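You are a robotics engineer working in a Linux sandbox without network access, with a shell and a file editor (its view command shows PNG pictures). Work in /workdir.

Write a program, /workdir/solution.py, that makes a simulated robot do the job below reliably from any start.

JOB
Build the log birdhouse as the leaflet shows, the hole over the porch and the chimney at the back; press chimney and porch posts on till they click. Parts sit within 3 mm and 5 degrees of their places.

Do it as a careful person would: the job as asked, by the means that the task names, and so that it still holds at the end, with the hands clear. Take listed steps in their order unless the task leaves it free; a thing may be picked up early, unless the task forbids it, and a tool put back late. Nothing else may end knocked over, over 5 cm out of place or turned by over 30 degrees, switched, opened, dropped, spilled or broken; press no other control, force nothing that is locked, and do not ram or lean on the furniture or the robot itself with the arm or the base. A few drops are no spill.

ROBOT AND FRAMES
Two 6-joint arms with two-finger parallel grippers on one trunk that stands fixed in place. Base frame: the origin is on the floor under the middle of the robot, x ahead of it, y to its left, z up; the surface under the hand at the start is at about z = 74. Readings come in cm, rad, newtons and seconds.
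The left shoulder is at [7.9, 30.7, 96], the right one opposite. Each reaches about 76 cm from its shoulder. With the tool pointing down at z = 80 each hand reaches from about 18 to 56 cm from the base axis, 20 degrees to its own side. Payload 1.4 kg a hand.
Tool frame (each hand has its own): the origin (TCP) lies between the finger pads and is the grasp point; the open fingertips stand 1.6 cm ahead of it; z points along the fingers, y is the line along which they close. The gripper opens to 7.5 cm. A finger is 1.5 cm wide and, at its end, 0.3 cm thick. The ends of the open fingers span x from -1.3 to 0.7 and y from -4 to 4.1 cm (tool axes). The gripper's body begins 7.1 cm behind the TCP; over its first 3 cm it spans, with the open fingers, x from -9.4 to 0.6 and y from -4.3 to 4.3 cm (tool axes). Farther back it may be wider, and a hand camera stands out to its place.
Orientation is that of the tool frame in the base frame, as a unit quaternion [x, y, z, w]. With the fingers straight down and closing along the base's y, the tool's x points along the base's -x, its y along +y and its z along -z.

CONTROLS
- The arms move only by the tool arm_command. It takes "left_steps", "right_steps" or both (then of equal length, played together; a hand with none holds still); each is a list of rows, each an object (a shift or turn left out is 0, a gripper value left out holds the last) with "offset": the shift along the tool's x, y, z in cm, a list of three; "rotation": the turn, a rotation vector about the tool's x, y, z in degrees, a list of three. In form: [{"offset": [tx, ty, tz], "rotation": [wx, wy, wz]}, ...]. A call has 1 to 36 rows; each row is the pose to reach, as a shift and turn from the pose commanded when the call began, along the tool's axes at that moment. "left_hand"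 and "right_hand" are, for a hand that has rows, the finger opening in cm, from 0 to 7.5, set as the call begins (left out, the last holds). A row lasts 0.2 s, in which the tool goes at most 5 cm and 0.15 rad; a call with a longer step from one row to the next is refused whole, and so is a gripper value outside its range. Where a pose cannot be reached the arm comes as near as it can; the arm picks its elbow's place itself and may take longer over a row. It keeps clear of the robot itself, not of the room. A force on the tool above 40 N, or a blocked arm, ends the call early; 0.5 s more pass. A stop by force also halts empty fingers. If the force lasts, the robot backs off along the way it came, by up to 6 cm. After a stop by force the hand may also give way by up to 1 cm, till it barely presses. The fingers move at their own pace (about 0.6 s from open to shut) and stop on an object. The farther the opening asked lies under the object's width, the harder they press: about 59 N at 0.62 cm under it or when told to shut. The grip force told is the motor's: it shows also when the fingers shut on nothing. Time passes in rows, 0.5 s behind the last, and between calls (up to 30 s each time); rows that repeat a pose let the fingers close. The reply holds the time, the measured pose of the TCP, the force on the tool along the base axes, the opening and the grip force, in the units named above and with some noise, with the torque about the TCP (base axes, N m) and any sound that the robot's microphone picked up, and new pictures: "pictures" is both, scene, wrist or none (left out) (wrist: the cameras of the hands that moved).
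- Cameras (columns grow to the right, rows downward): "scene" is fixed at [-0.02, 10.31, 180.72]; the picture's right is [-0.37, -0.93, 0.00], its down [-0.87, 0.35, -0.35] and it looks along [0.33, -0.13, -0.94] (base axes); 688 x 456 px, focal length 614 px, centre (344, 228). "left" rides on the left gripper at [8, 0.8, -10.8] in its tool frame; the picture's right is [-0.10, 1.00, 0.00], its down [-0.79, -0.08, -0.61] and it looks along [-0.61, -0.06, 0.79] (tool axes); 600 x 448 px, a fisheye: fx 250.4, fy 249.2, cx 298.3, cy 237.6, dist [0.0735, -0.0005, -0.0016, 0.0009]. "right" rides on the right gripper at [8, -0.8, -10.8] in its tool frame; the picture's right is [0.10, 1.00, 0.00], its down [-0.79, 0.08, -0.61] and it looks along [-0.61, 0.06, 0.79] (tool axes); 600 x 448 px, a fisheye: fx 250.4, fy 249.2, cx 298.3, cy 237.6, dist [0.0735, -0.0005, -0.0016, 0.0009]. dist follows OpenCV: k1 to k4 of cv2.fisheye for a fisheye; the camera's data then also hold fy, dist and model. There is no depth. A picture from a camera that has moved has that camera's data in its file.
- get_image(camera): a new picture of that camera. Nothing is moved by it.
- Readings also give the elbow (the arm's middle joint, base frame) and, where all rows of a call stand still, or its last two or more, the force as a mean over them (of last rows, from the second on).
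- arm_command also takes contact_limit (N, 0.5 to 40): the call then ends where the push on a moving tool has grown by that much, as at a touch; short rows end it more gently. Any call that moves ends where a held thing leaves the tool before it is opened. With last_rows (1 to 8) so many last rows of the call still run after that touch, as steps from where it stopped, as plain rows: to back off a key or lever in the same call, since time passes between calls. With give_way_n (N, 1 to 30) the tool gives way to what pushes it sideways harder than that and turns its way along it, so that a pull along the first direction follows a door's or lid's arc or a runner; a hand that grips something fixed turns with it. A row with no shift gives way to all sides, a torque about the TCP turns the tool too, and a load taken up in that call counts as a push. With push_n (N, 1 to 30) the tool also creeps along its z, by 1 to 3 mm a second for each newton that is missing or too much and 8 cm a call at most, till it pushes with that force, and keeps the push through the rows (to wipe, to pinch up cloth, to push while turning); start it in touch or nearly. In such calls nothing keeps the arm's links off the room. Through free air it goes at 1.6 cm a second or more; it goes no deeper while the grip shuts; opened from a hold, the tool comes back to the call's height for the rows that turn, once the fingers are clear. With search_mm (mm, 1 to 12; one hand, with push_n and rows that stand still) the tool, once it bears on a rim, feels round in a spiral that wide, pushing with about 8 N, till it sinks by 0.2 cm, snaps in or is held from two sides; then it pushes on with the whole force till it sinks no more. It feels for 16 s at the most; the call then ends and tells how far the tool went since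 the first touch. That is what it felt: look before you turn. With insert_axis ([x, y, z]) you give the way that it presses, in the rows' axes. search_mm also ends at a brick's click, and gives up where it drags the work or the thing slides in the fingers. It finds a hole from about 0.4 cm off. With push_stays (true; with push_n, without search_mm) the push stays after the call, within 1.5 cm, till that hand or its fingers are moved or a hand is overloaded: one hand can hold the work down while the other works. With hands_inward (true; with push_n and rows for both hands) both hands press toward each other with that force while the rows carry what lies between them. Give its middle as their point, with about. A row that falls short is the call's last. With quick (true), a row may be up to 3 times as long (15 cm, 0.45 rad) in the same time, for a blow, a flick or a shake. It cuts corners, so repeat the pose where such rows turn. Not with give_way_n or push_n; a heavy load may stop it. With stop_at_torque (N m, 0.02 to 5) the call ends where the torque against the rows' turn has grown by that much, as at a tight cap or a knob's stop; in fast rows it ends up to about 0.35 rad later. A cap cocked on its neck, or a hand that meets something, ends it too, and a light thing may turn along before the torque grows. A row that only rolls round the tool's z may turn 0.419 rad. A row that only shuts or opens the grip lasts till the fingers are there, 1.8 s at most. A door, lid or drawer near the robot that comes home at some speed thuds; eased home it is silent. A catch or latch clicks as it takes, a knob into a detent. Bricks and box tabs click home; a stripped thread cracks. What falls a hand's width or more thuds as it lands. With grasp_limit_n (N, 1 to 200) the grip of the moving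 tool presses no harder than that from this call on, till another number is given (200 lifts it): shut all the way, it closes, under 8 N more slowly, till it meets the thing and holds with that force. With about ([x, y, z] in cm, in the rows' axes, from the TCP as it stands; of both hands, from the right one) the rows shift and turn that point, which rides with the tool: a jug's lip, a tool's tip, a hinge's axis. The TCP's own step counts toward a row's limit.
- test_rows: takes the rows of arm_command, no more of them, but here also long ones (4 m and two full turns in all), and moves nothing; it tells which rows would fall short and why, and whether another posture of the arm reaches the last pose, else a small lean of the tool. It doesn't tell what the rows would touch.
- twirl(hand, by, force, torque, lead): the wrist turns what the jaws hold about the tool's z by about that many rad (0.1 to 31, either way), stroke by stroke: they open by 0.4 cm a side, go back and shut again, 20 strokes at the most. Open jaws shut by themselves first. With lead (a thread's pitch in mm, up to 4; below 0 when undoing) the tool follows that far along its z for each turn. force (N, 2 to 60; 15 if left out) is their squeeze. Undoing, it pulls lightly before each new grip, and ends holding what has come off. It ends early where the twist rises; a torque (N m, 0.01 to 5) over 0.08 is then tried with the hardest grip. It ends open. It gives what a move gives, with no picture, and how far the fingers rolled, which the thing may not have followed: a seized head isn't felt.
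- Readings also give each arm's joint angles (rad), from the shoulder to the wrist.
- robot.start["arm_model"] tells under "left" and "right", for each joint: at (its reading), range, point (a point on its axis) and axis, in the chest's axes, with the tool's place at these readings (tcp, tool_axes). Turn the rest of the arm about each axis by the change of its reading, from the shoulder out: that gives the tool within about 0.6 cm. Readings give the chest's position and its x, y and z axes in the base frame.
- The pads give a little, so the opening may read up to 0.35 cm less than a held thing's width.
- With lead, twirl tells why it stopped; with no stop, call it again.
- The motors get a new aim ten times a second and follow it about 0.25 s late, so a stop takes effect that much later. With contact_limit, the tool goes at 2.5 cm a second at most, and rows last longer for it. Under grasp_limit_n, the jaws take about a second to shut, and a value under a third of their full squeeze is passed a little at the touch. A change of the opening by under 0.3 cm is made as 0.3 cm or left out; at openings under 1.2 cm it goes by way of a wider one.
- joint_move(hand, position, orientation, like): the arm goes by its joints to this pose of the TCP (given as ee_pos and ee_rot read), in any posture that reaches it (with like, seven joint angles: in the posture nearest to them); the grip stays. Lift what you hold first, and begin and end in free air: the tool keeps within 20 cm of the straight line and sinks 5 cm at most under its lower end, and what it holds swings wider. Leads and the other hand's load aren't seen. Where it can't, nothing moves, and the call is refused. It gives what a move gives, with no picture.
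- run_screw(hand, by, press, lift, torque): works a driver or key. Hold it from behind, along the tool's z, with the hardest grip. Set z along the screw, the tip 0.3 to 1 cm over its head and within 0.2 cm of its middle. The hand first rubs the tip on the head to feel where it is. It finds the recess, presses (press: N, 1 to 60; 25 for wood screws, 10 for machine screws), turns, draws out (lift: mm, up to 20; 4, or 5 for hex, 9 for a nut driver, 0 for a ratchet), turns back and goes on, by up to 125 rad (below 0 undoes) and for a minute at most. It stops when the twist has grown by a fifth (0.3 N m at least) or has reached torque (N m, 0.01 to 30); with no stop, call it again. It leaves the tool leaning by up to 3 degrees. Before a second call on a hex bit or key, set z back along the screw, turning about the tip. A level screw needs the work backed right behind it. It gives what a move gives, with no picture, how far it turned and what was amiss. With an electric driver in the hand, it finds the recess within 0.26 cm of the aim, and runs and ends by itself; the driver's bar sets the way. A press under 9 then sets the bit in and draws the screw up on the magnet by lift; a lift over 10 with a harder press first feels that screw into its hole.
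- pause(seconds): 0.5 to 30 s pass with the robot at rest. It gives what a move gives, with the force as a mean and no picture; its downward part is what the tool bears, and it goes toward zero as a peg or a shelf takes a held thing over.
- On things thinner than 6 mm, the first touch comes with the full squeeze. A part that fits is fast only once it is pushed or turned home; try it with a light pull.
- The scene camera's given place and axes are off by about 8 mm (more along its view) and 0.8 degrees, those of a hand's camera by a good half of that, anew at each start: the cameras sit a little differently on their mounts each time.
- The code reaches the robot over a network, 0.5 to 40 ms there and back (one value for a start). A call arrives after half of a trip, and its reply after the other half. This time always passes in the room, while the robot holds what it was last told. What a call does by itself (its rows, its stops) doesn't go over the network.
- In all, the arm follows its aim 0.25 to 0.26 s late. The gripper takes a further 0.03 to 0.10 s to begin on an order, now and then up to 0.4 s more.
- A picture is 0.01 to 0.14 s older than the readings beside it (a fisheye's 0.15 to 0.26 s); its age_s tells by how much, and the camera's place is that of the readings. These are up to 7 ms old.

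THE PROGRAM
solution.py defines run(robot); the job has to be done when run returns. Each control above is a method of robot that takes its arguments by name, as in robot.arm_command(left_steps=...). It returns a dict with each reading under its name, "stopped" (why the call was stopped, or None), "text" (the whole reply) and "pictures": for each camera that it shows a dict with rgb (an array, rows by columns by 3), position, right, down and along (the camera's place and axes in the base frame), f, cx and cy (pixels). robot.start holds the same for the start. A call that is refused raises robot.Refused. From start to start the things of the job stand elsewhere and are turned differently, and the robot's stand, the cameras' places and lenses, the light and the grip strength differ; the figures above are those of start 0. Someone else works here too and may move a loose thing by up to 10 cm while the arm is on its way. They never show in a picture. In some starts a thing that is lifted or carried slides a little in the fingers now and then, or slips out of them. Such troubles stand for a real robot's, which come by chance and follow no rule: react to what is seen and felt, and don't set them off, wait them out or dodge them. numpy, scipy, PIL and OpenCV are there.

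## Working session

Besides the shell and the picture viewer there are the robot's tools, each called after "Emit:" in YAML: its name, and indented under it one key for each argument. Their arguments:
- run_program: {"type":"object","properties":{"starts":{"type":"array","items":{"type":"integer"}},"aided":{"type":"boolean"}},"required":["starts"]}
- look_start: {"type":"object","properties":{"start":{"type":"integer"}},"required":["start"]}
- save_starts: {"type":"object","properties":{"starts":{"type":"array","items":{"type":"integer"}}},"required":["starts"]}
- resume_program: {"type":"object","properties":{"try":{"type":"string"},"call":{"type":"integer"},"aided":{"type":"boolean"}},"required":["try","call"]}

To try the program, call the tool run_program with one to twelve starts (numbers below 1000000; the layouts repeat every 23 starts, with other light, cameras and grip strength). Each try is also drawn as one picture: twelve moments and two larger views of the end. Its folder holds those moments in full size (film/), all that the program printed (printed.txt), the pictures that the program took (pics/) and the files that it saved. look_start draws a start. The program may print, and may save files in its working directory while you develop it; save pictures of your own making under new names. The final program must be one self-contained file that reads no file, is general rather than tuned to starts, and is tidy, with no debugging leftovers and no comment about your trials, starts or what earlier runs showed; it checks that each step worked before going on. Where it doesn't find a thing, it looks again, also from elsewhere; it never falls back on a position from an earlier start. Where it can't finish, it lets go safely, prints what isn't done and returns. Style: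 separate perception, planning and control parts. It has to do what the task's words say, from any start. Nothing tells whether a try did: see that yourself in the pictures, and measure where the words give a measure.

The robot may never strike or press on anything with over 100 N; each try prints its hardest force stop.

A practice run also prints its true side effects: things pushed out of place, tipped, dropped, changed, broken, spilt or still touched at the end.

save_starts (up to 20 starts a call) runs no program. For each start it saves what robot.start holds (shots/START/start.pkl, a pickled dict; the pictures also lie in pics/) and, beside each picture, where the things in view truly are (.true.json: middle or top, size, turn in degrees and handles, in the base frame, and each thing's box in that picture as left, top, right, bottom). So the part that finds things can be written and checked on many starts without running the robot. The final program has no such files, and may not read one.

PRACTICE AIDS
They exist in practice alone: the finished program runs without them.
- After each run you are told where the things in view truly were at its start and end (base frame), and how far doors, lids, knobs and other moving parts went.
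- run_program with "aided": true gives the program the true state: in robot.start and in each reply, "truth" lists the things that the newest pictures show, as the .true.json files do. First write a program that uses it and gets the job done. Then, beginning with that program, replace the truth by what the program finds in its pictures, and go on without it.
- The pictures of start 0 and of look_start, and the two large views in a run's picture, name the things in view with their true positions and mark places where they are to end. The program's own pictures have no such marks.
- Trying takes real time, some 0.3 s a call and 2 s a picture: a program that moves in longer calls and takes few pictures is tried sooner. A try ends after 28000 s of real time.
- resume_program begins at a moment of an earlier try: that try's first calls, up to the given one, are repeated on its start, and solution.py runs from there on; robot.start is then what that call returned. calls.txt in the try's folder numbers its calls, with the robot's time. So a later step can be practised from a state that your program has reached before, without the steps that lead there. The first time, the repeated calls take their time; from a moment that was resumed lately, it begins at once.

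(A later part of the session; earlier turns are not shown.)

View /tmp/m1.png

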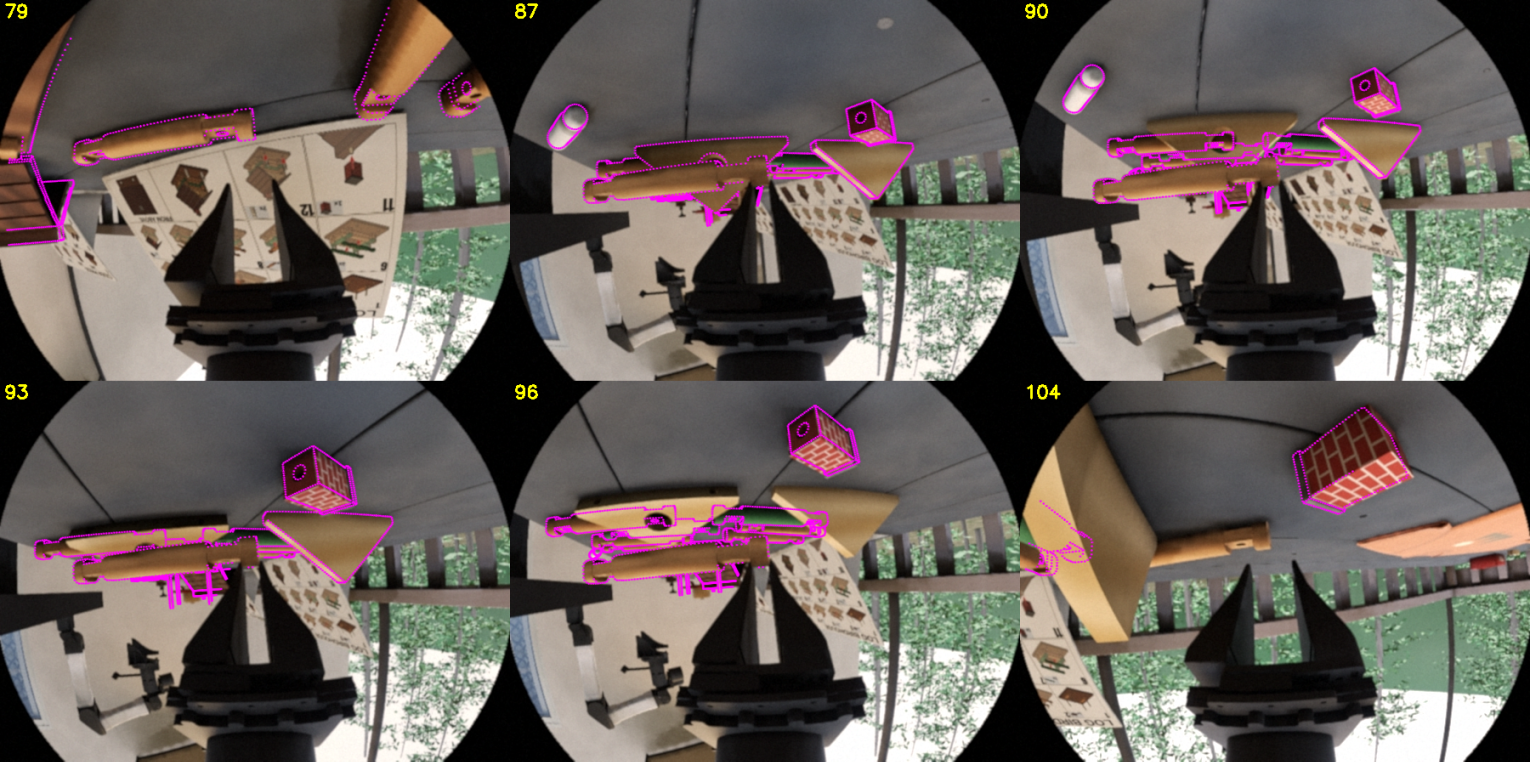

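```bash
cd /workdir; wc -l src/*.py; cat src/70_job.py
```

```text
   244 src/10_geometry.py
   180 src/20_kit.py
   189 src/30_robot.py
   949 src/40_perception.py
   571 src/50_planning.py
   158 src/60_control.py
   560 src/70_job.py
  2851 total
# =============================================================================
# The job
# =============================================================================

# The left hand's poses for looking over the table: x, y, z, yaw, pitch, lean. The right hand mirrors them.
SURVEY = [(36, 12, 96, -25, -2, 0), (43, 9, 94, -35, 8, 0), (28, 9, 93, -40, -15, 0), (40, 6, 94, -50, 25, 0),
          (43, 12, 95, 15, 0, -12), (40, 18, 95, -80, 12, -2), (38, 22, 96, -25, 8, 25), (47, 25, 94, -5, 3, 0),
          (30, 26, 92, 0, -20, 0), (41, 40, 95, -10, -5, 0), (41, 37, 96, -70, -10, 0)]
PARK = (27, 37, 100, 0, 0, 0)
# One picture leaves the depth uncertain, so further tries at a seat aim nearer to the camera or farther from it.
DOWEL_PROBES, PEG_PROBES = (0.0, 0.0, 0.15, -0.15, 0.0), (0.2, 0.5, 0.2, -0.1, 0.35, 0.75, 0.05, -0.4)
PRESSES = (12, 18, 24, 30, 35)  # newtons, tried in turn till the click comes


def mirrored(model, x, y, z, yaw, pitch, lean):
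    return aim((x, y * model.outward, z), yaw * model.outward, pitch, lean * model.outward)


class Builder:
    """Keeps track of the house and the loose parts, and builds seat by seat."""

    def __init__(self, robot):
        arms = [Arm(robot, side) for side in SIDES]
        self.arms, self.models = {arm.model: arm for arm in arms}, [arm.model for arm in arms]
        self.start_views = [View(arm.model, robot.start, robot.start["pictures"][arm.side]) for arm in arms]
        self.floor, self.built, self.loose, self.ground = None, {}, [], None
        self.sited, self.house_moved, self.house_seen = False, False, False
        self.leads, self.failed, self.attempt = [], [], None
        self.surveys, self.tries, self.faults, self.stuck, self.postponed = 0, Counter(), {}, [], False

    @property
    def house(self):
        return [self.floor, *self.built.values()] if self.floor else []

    @property
    def room(self):
        return Room(self.house + self.loose, self.ground, self.failed)

    @property
    def todo(self):
        return [seat for seat in SEATS if seat not in self.built]

    @property
    def missing(self):
        at_hand = self.loose + [arm.held for arm in self.arms.values() if arm.held]
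        return Counter(seat.kind for seat in self.todo) - Counter(thing.kind for thing in at_hand)

    def move_house(self, floor_pose):
        for thing in self.built.values():
            thing.pose = floor_pose @ inverse(self.floor.pose) @ thing.pose
        self.floor.pose = floor_pose

    # ---- Getting about ------------------------------------------------------

    def try_travel(self, arm, tool, opening=None):
        """Takes one hand to a pose by a clear way, with the other one parked; False if there is none."""
        for other in self.arms.values():
            if other is not arm:
                self.park(other)
        return self._travel(arm, tool, opening)

    def _travel(self, arm, tool, opening):
        limb = Limb(arm.model, max(arm.opening, opening or 0), arm.held)
        route = plan_route(limb, self.room, arm.tool, tool, loaded=bool(arm.held))
        if route is None or not arm.can_follow(route):
            return False
        arm.parked = False
        arm.follow(route, opening)
        return True

    def travel(self, arm, tool, opening=None):
        if not self.try_travel(arm, tool, opening):
            raise Trouble(f"the {arm.side} hand has no clear way")

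    def park(self, arm, opening=None):
        if not arm.parked and not self._travel(arm, mirrored(arm.model, *PARK), opening):
            raise Trouble(f"the {arm.side} hand has no clear way back")
        arm.parked = True

    # ---- Looking ------------------------------------------------------------

    def survey(self, offset=0.0):
        """Views of the whole table from both hands."""
        views = []
        for model, arm in self.arms.items():
            for row in SURVEY:
                tools = raised(shift(offset, offset) @ mirrored(model, *row), np.array([0.0, 4.0, 8.0]))
                clear = Room(self.room.things).clearance(tools, Limb(model, WIDEST))[:, 0] > 1.5
                tools = tools[clear & (model.angles_for(tools)[1] > 0)]
                if len(tools) and self.try_travel(arm, tools[0], WIDEST):
                    views.append(arm.look())
        return views

    def look_at(self, place, distance=24, count=2, suits=lambda eye: True):
        """Views of a place from different directions, by the arm that is better placed."""
        for model in sorted(self.models, key=lambda m: norm(place - m.base) + 8 * self.arms[m].parked
                            + 50 * bool(self.arms[m].held)):
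            arm, views, tools = self.arms[model], [], look_poses(model, self.room, place, distance)
            eyes = [(tool @ model.mount())[:3, 3] for tool in tools]
            for tool, eye in [(tool, eye) for tool, eye in zip(tools, eyes) if suits(eye)][:60]:
                fresh = all(unit(eye - place) @ unit(view.eye - place) < 0.88 for view in views)
                if fresh and len(views) < count and self.try_travel(arm, tool, None if arm.held else WIDEST):
                    views.append(arm.look())
            if views:
                return views
        return []

    def get_bearings(self):
        """Calibrates both arms on the kit and finds all its parts."""
        information = []
        for view in self.start_views:
            self.park(self.arms[view.model], opening=2.5)
            information.append(measure_mount(view.model, [view, self.arms[view.model].look()]))
        measured = [model.errors.copy() for model in self.models]
        for offset in (0.0, -2.0, 2.0):
            for model, errors in zip(self.models, measured):
                model.errors = errors.copy()
            views = self.survey(offset)
            self.floor = Calibration(self.models, information).run(views)
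            if self.floor:
                return self.search(views)
        raise Trouble("the birdhouse floor was not found")

    def search(self, views):
        """Finds the parts that are not accounted for, looking closer wherever there is a sign of one."""
        leads, self.leads, visited, first = self.leads, [], [], self.ground is None
        for _ in range(10):
            places = list(leads)
            if views:
                found, doubtful = find_parts(views, self.missing, self.room.things, fallen=not first)
                self.loose += found
                ground = Ground(views, self.room.things)
                self.ground = ground if first else self.ground
                places += likely_places(ground, doubtful, self.missing, self.room.things) if self.missing else []
            places = [place for place in places if all(norm(place - other) > 7 for other in visited)]
            if not self.missing or not places:
                return
            visited.append(places[0])
            fresh = self.look_at(places[0], 28 if self.missing[ROOF] else 22)
            self.forget_moved(fresh)
            views = views + fresh

    def search_everywhere(self):
        self.surveys += 1
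        views = self.survey(2.5 * np.sin(2 * self.surveys))
        self.forget_moved(views)
        self.search(views)
        for seat in self.open_seats():
            if self.missing[seat.kind]:
                raise Trouble(f"a {seat.kind.name} is not found")

    def forget_moved(self, views):
        """Strikes the loose parts that the views do not show where they were."""
        for thing in list(self.loose):
            others = self.room.without(thing).things
            near = [view for view in best_views(views, thing, others, 2) if norm(view.eye - thing.middle) < 35]
            fit = Fit(near, [thing], others, ON_TABLE * (0.3, 0.3, 1, 1, 1, 0.3), restarts=6)
            if fit.count > 0.12 * len(thing.shape.points):
                absent = fit.support < 0.45 and support_for(near, thing, others) < 0.55
                if absent or thing.kind in LOGS and fit.support < 0.9 and other_length(near, thing, others):
                    self.loose.remove(thing)

    def check_surroundings(self, view, but=None):
        """Notices loose parts that are no longer where they were."""
        things = self.room.things
        for thing in self.loose:
            if thing is not but and has_gone(view, thing, [other for other in things if other is not thing]):
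                self.lose(thing)

    def lose(self, thing):
        self.loose.remove(thing)
        raise Lost(f"a {thing.kind.name} is not where it was", thing.middle)

    def locate_house(self, view, others=()):
        """The floor's pose as this view shows it; less proof will do if the house has only just been seen."""
        fit = sight_house(view, self.house, self.loose + list(others))
        if fit.support < (0.33 if self.house_seen else 0.5):
            raise HouseMoved("the house does not look as expected")
        self.house_seen = True
        self.move_house(level(self.floor.at(fit.pose)))
        return fit.pose

    def find_house(self):
        """Looks for the house from afar, after it has been moved."""
        for distance in (30, 36):
            for view in self.look_at(self.floor.pose[:3, 3] + (0, 0, 3), distance):
                fit = refind_house(view, self.house, self.loose)
                if fit:
                    self.house_moved, self.house_seen = False, True
                    return self.move_house(level(self.floor.at(fit.pose)))
        raise Trouble("the house is not found again")

    # ---- Handling parts -----------------------------------------------------

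    def grasp(self, arm, tool, width):
        """Comes down on a grip from above and shuts the fingers."""
        arm.glide(raised(tool, 1.8), step=0.6)
        arm.learn_lag()
        arm.glide(raised(tool, 0.6))
        arm.learn_lag()
        arm.glide(tool)
        arm.set_opening(0)
        return arm.opening > 0.55 * min(width, 2.0) and arm.opening < width + 0.35

    def see_loose(self, views, thing, hold):
        """The pose of a loose part as the first view shows it, if the hold planned for it still suits."""
        view, others = views[0], self.room.without(thing).things
        self.check_surroundings(view, but=thing)
        fit = BrickMatch(views, hold.thing, others) if thing.kind is CHIMNEY else sight_part(view, hold.thing, others)
        if fit.support < 0.5:
            self.lose(thing)
        thing.pose = fit.pose if thing.propped else level(thing.at(fit.pose))
        if thing.kind in LOGS and fit.support < 0.9 and other_length([view], thing, others):
            self.lose(thing)
        distance, angle = gap(fit.pose, hold.thing.pose)
        if distance > 1.0 or angle > 8 * DEG:
            raise Changed(f"the {thing.kind.name} lies otherwise than planned for")
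        return fit.pose

    def pick(self, thing, hold):
        """Looks at a loose part once more, then takes it up."""
        arm, self.attempt, self.house_seen = self.arms[hold.model], hold, False
        hover, extra = raised(hold.tool, HOVER), []
        if thing.kind is CHIMNEY:
            extra = self.look_at(thing.middle, 19, 1, lambda eye: complements(eye, (hover @ arm.model.mount())[:3, 3], thing))
        self.travel(arm, hover, hold.opening)
        tool = self.see_loose([arm.look()] + extra, thing, hold) @ hold.grip
        if not self.grasp(arm, tool, hold.width):
            arm.set_opening(hold.opening)
            arm.glide(raised(tool, HOVER), step=1)
            self.failed.append(hold)
            self.lose(thing)
        self.loose.remove(thing)
        arm.held, arm.grip_width = thing.at(inverse(hold.grip)), arm.opening
        arm.glide(raised(tool, HOVER), step=0.8)
        return arm

    def see_held(self, arm, view):
        """The part in the hand, where this view shows it; less proof will do if that is where it was."""
        fit = sight_held(view, arm.held)
        distance, angle = gap(fit.pose, view.tool @ arm.held.pose)
        if fit.support < (0.25 if distance < 0.4 and angle < 3 * DEG else 0.45):
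            raise Trouble(f"the {arm.held.kind.name} is not seen in the hand")
        arm.held.pose = inverse(view.tool) @ fit.pose
        return arm.held.at(fit.pose)

    def set_down(self, arm, hold):
        """Puts the held part on the table and sees where it has come to lie."""
        self.attempt = hold
        self.travel(arm, raised(hold.tool, HOVER))
        view = arm.look()
        self.check_surroundings(view)
        tool = hold.tool
        if arm.held.kind in LOGS + GABLES and hold.width > 1.5:
            with contextlib.suppress(Trouble):
                tool = hold.thing.pose @ inverse(self.see_held(arm, view).pose) @ view.tool
        arm.glide(raised(tool, 1.0), step=0.6)
        arm.learn_lag()
        arm.glide(raised(tool, -0.05))
        arm.set_opening(hold.opening)
        arm.held = None
        arm.glide(raised(tool, HOVER), step=0.8)
        fit = sight_part(arm.look(), hold.thing.at(level(hold.thing)), self.room.things)
        if fit.support < 0.6:
            raise Lost(f"the {hold.thing.kind.name} did not stay where it was put", hold.thing.middle)
        self.loose.append(hold.thing.at(level(hold.thing.at(fit.pose))))

    def put_down(self, arm):
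        hold = plan_put_down(arm.model, self.room, arm.held, arm.grip_width + 0.12, arm.tool)
        if hold is None:
            raise Trouble(f"there is no place to put down the {arm.held.kind.name}")
        self.set_down(arm, hold)

    def carry_out(self, move):
        self.set_down(self.pick(move.thing, move.take), move.give)

    # ---- Bringing the floor within reach --------------------------------------

    def prepare_site(self):
        """Slides the floor to where the arms reach all the seats, once what is in the way has been put aside."""
        choice = choose_site(self.models, self.room, self.house, self.todo, self.stuck)
        if choice is None:
            raise NotYet("there is no place where the arms reach all round the house")
        site, movers = choice
        way = floor_way(self.floor.pose, site)
        for thing in (thing for thing in movers if thing not in self.stuck):
            room = self.room.with_(bulk(house_before(last_seat(thing.kind), site), 1.0))
            takes = find_holds(self.models, self.room, thing)
            move = plan_stopover(self.models, room, thing, takes, {}, [self.floor.at(where) for where in way] + [thing])
            if move is None:
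                return self.stuck.append(thing)
            self.carry_out(move)
        if max(gap(site, self.floor.pose)) < 0.01:
            self.sited = True
        elif any(in_floors_way(way, thing, spare=0.3) for thing in self.loose):
            raise NotYet("the floor's way can't be cleared")
        else:
            self.slide_floor(site)

    def slide_floor(self, site):
        hold, way = plan_slide(self.models, self.room, self.house, site)
        if hold is None:
            raise NotYet("no hand can get hold of the floor")
        self.attempt, self.house_seen = hold, False
        arm, grip = self.arms[hold.model], inverse(self.floor.pose) @ hold.tool
        rise = TABLE + DOWEL_TOP + 2.5 - hold.tool[Z, 3]
        self.travel(arm, raised(hold.tool, rise), hold.opening)
        view = arm.look()
        self.check_surroundings(view)
        seen = self.locate_house(view)
        if gap(seen, way[0])[0] > 1.5:
            raise Changed("the floor stands otherwise than planned for")
        if self.grasp(arm, seen @ grip, hold.width):
            arm.slide(floor_way(self.floor.pose, way[-1], 30) @ inverse(self.floor.pose) @ raised(seen, 0.15) @ grip)
            self.move_house(level(self.floor.at(arm.tool @ inverse(grip))))
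        self.house_seen = False
        arm.set_opening(hold.opening)
        arm.glide(raised(arm.tool, rise), step=0.8)
        self.locate_house(arm.look())

    # ---- Building -----------------------------------------------------------

    def open_seats(self):
        """The seats of the leaflet's first step that is not done."""
        return next(seats for seats in ([seat for seat in step if seat not in self.built] for step in LEAFLET) if seats)

    def fill(self, seats):
        """Makes the next move toward filling one of the seats; a part that lies on another goes first."""
        for seat, propped_only in itertools.product(seats, (True, False)):
            candidates = [thing for thing in self.loose if thing.kind is seat.kind and thing.propped >= propped_only]
            move, final = plan_delivery(self.models, self.room, candidates, seat.on(self.floor.pose), seat.entry + 2.2)
            if final:
                return self.insert(self.pick(move.thing, move.take), seat, move.give)
            if move:
                return self.carry_out(move)
        self.make_way(seats[0])

    def make_way(self, seat):
        """Moves a loose part that keeps the hands from a seat or from its part; failing that, the house."""
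        goal = seat.on(self.floor.pose)
        tests = [(goal, lambda room: firm_holds(self.models, room, goal, seat.entry + 2.2))]
        tests += [(thing, lambda room, thing=thing: find_holds(self.models, room, thing))
                  for thing in self.loose if thing.kind is seat.kind]
        for target, is_free in tests:
            move = None if is_free(self.room) else plan_unblocking(self.models, self.room, self.loose, target, is_free)
            if move:
                return self.carry_out(move)
        self.sited = False
        raise Trouble(f"there is no way to bring a {seat.kind.name} to its place")

    def hand_over(self, arm):
        """Goes on with a part that is still in the hand after a setback: to its seat, or else to the table."""
        try:
            self.see_held(arm, arm.look())
        except Trouble:
            return self.put_down(arm)
        for seat in (seat for seat in self.open_seats() if seat.kind is arm.held.kind and (self.sited or self.built)):
            hold = hold_as_it_is(arm.model, self.room, arm.held, arm.grip_width + 0.12, seat.on(self.floor.pose),
                                 seat.entry + 2.2)
            if hold and not self.room.reluctance(arm.model, hold.tool):
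                return self.insert(arm, seat, hold)
        self.put_down(arm)

    def take_aim(self, arm, seat, place):
        """Where the held part should go and where it is, from one picture of both the part and the house."""
        view = arm.look()
        part = self.see_held(arm, view)
        floor_pose = self.locate_house(view, [part])
        house = [thing.at(floor_pose @ inverse(self.floor.pose) @ thing.pose) for thing in self.house]
        bearer = house.pop(self.house.index(self.built.get(seat.bearer, self.floor)))
        return sight_closely(view, bearer, house + [part]) @ place, part

    def line_up(self, arm, seat, place, planned, nearer):
        """Brings the held part just over its dowels or peg, so much nearer to the camera than they seem to be.

        Returns the tool pose that seats it.
        """
        tool, probe = planned, pose(p=nearer * unit(planned[:3, X] * (1, 1, 0)))
        for height in (1.0, 0.6, 0.6, 0.6):
            tool, before = probe @ self.take_aim(arm, seat, place)[0] @ inverse(arm.held.pose), tool
            distance, angle = gap(tool, before)
            if height < 1 and distance < 0.25 and angle < 1.5 * DEG:
                break
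            if distance > 0.8 or angle > 4 * DEG:
                if not hold_as_it_is(arm.model, self.room, arm.held, arm.grip_width, seat.on(self.floor.pose), seat.entry):
                    raise Trouble(f"the {seat.kind.name} has slid too far in the hand")
                arm.glide(raised(tool, seat.entry + 1.6))
            arm.glide(raised(tool, seat.entry + height + 0.3))
            arm.learn_lag()
            arm.glide(raised(tool, seat.entry + height))
        arm.settle(raised(tool, seat.entry + 0.3))
        return tool

    def way_home(self, arm, seat, place):
        """The shift that would seat the held part; None unless it is seen to be on its dowels or peg."""
        goal, part = self.take_aim(arm, seat, place)
        aside, above = misfit(part, goal)
        upright = part.pose[:3, Z] @ goal[:3, Z] > np.cos(10 * DEG)
        if upright and above < seat.entry - 0.4 and aside < (1.0 if seat.clicks else 0.3):
            return goal[:3, 3] - part.pose[:3, 3]
        return None

    def thread(self, arm, seat, place, tool):
        """Lowers the lined-up part to its seat, and looks on the way whether it has gone on."""
        arm.glide(raised(tool, seat.entry - 1.0), step=0.2)
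        if arm.clicked:
            return True
        way = self.way_home(arm, seat, place)
        if way is None:
            return False
        tool = pose(p=way * (0, 0, 1) if seat.clicks else way) @ arm.tool
        if seat.kind in LOGS:
            arm.sway_down(raised(tool, -0.2), 1.1, 0.3)
        else:
            arm.glide(raised(tool, -0.1), step=0.5)
        return self.press_home(arm, seat, place) if seat.clicks else arm.tool[Z, 3] < tool[Z, 3] + 0.6

    def press_home(self, arm, seat, place):
        """Presses the part down harder and harder while it is seen to be on its peg; tells whether it clicked."""
        for force in PRESSES:
            if arm.clicked or force > PRESSES[0] and self.way_home(arm, seat, place) is None:
                break
            arm.press_down((arm.read @ arm.held.pose)[:3, 3], force)
        return arm.clicked

    def insert(self, arm, seat, hold):
        """Puts the held part on its seat, lets go and makes sure that it sits."""
        self.attempt, arm.clicked = hold, False
        bearer_pose = self.floor.pose @ seat.bearer.pose if seat.bearer else self.floor.pose
        place, tool = inverse(bearer_pose) @ hold.thing.pose, hold.tool
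        probes = PEG_PROBES if seat.clicks else DOWEL_PROBES
        self.travel(arm, raised(tool, seat.entry + 2.2))
        for _ in range(5):
            tool = self.line_up(arm, seat, place, tool, probes[self.tries[seat] % len(probes)])
            self.tries[seat] += 1
            if self.thread(arm, seat, place, tool):
                return self.let_go(arm, seat, hold.opening)
            arm.glide(raised(tool, seat.entry + 1.6))
        raise Trouble(f"the {seat.kind.name} does not go on")

    def let_go(self, arm, seat, opening):
        """Leaves the part on its seat. If it is seen to sit too high, it is taken again and worked down."""
        tool, arm.held, self.built[seat] = arm.tool, None, seat.on(self.floor.pose)
        for sway in (0.4, 0.55, 0.7, None):
            arm.set_opening(opening)
            arm.glide(raised(tool, seat.entry + 2.2), step=1.0)
            if self.height_over_seat(arm.look(), seat) < (0.13 if seat.kind in LOGS else 0.4) or seat.clicks:
                break
            if sway is None:
                self.faults[seat] = "sat too high when it was let go"
            elif self.grasp(arm, tool, arm.grip_width):
                arm.sway_down(raised(tool, -0.6), 1.2, sway)

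    def height_over_seat(self, view, seat):
        """How much too high a part lies that has been put on the house."""
        part = self.built[seat]
        floor_pose = self.locate_house(view)
        house = [thing.at(floor_pose @ inverse(self.floor.pose) @ thing.pose) for thing in self.house if thing is not part]
        goal = seat.on(floor_pose)
        fit = Fit([view], [goal], house, PLAY * (2, 2, 4, 8, 8, 4), MEDIUM, restarts=6)
        if seat is ROOF_SEAT and fit.support > 0.5:
            part.pose = self.floor.pose @ inverse(floor_pose) @ fit.pose
        self.note(seat, fit)
        if fit.support < 0.4:
            raise Lost(f"the {seat.kind.name} is not seen on its seat", self.built.pop(seat).middle)
        return misfit(part.at(fit.pose), goal.pose)[1]

    def note(self, *a):
        pass

    def step(self):
        """Does the one thing that is due."""
        self.attempt = None
        holder = next((arm for arm in self.arms.values() if arm.held), None)
        if self.house_moved:
            self.find_house()
        elif holder:
            self.hand_over(holder)
        elif self.leads:
            self.search([])
        elif any(self.missing[seat.kind] for seat in self.open_seats()):
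            self.search_everywhere()
        elif not self.sited and not self.postponed:
            self.prepare_site()
        else:
            self.stuck, self.postponed = [], False
            self.fill(self.open_seats())

    def recover(self, trouble):
        """Gets the hands clear after a setback and notes what has to be looked into."""
        if isinstance(trouble, Lost):
            self.leads.append(trouble.place)
        elif isinstance(trouble, HouseMoved):
            self.house_moved = True
        elif isinstance(trouble, NotYet):
            self.postponed = True
        elif self.attempt and not isinstance(trouble, Changed):
            self.failed.append(self.attempt)
        for arm in self.arms.values():
            if not arm.parked:
                self.get_clear(arm)

    def get_clear(self, arm):
        """Lifts a hand straight up out of the work, and notices if it has lost its part."""
        arm.stand_still()
        if arm.held and not arm.grips_something:
            self.leads.append(np.r_[apply(arm.tool, arm.held.middle)[:2], TABLE + 1])
            arm.held = None
        elif not arm.held and arm.squeezes:
            arm.set_opening(arm.opening + 1.2)
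        tools = raised(arm.tool, np.arange(0, 13.0))
        tools = tools[np.cumprod(arm.model.angles_for(tools)[1] > 0) > 0]
        if len(tools):
            clear = self.room.clearance(tools, Limb(arm.model, arm.opening, arm.held))[:, 0]
            arm.glide(tools[np.argmax(np.minimum(clear, 1.4) + 0.001 * np.minimum(tools[:, Z, 3], TABLE + 9))], step=0.6)

    def build(self):
        self.get_bearings()
        while self.todo:
            self.advance()

    def advance(self):
        """Takes steps till one more part is in place."""
        left, setbacks = len(self.todo), 0
        for _ in range(40):
            try:
                self.step()
            except Trouble as trouble:
                setbacks += 1
                if setbacks > 10:
                    raise
                print(f"Setback: {trouble}.")
                with contextlib.suppress(Trouble):
                    self.recover(trouble)
            if len(self.todo) < left:
                return
        raise Trouble("the work gets no further")

    def finish(self):
        """Puts down whatever a hand still holds and takes the hands away."""
        for arm in self.arms.values():
            if arm.held:
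                with contextlib.suppress(Trouble):
                    self.put_down(arm)
            with contextlib.suppress(Trouble):
                self.park(arm)


def run(robot):
    builder = Builder(robot)
    try:
        builder.build()
    except Trouble as trouble:
        print(f"Stopped: {trouble}.")
    builder.finish()
    for seat, fault in builder.faults.items():
        print(f"A {seat.kind.name} {fault}.")
    left = Counter(seat.kind.name for seat in builder.todo)
    print("Not in place: " + ", ".join(f"{count} x {name}" for name, count in left.items()) if left
          else "The birdhouse is built.")
```

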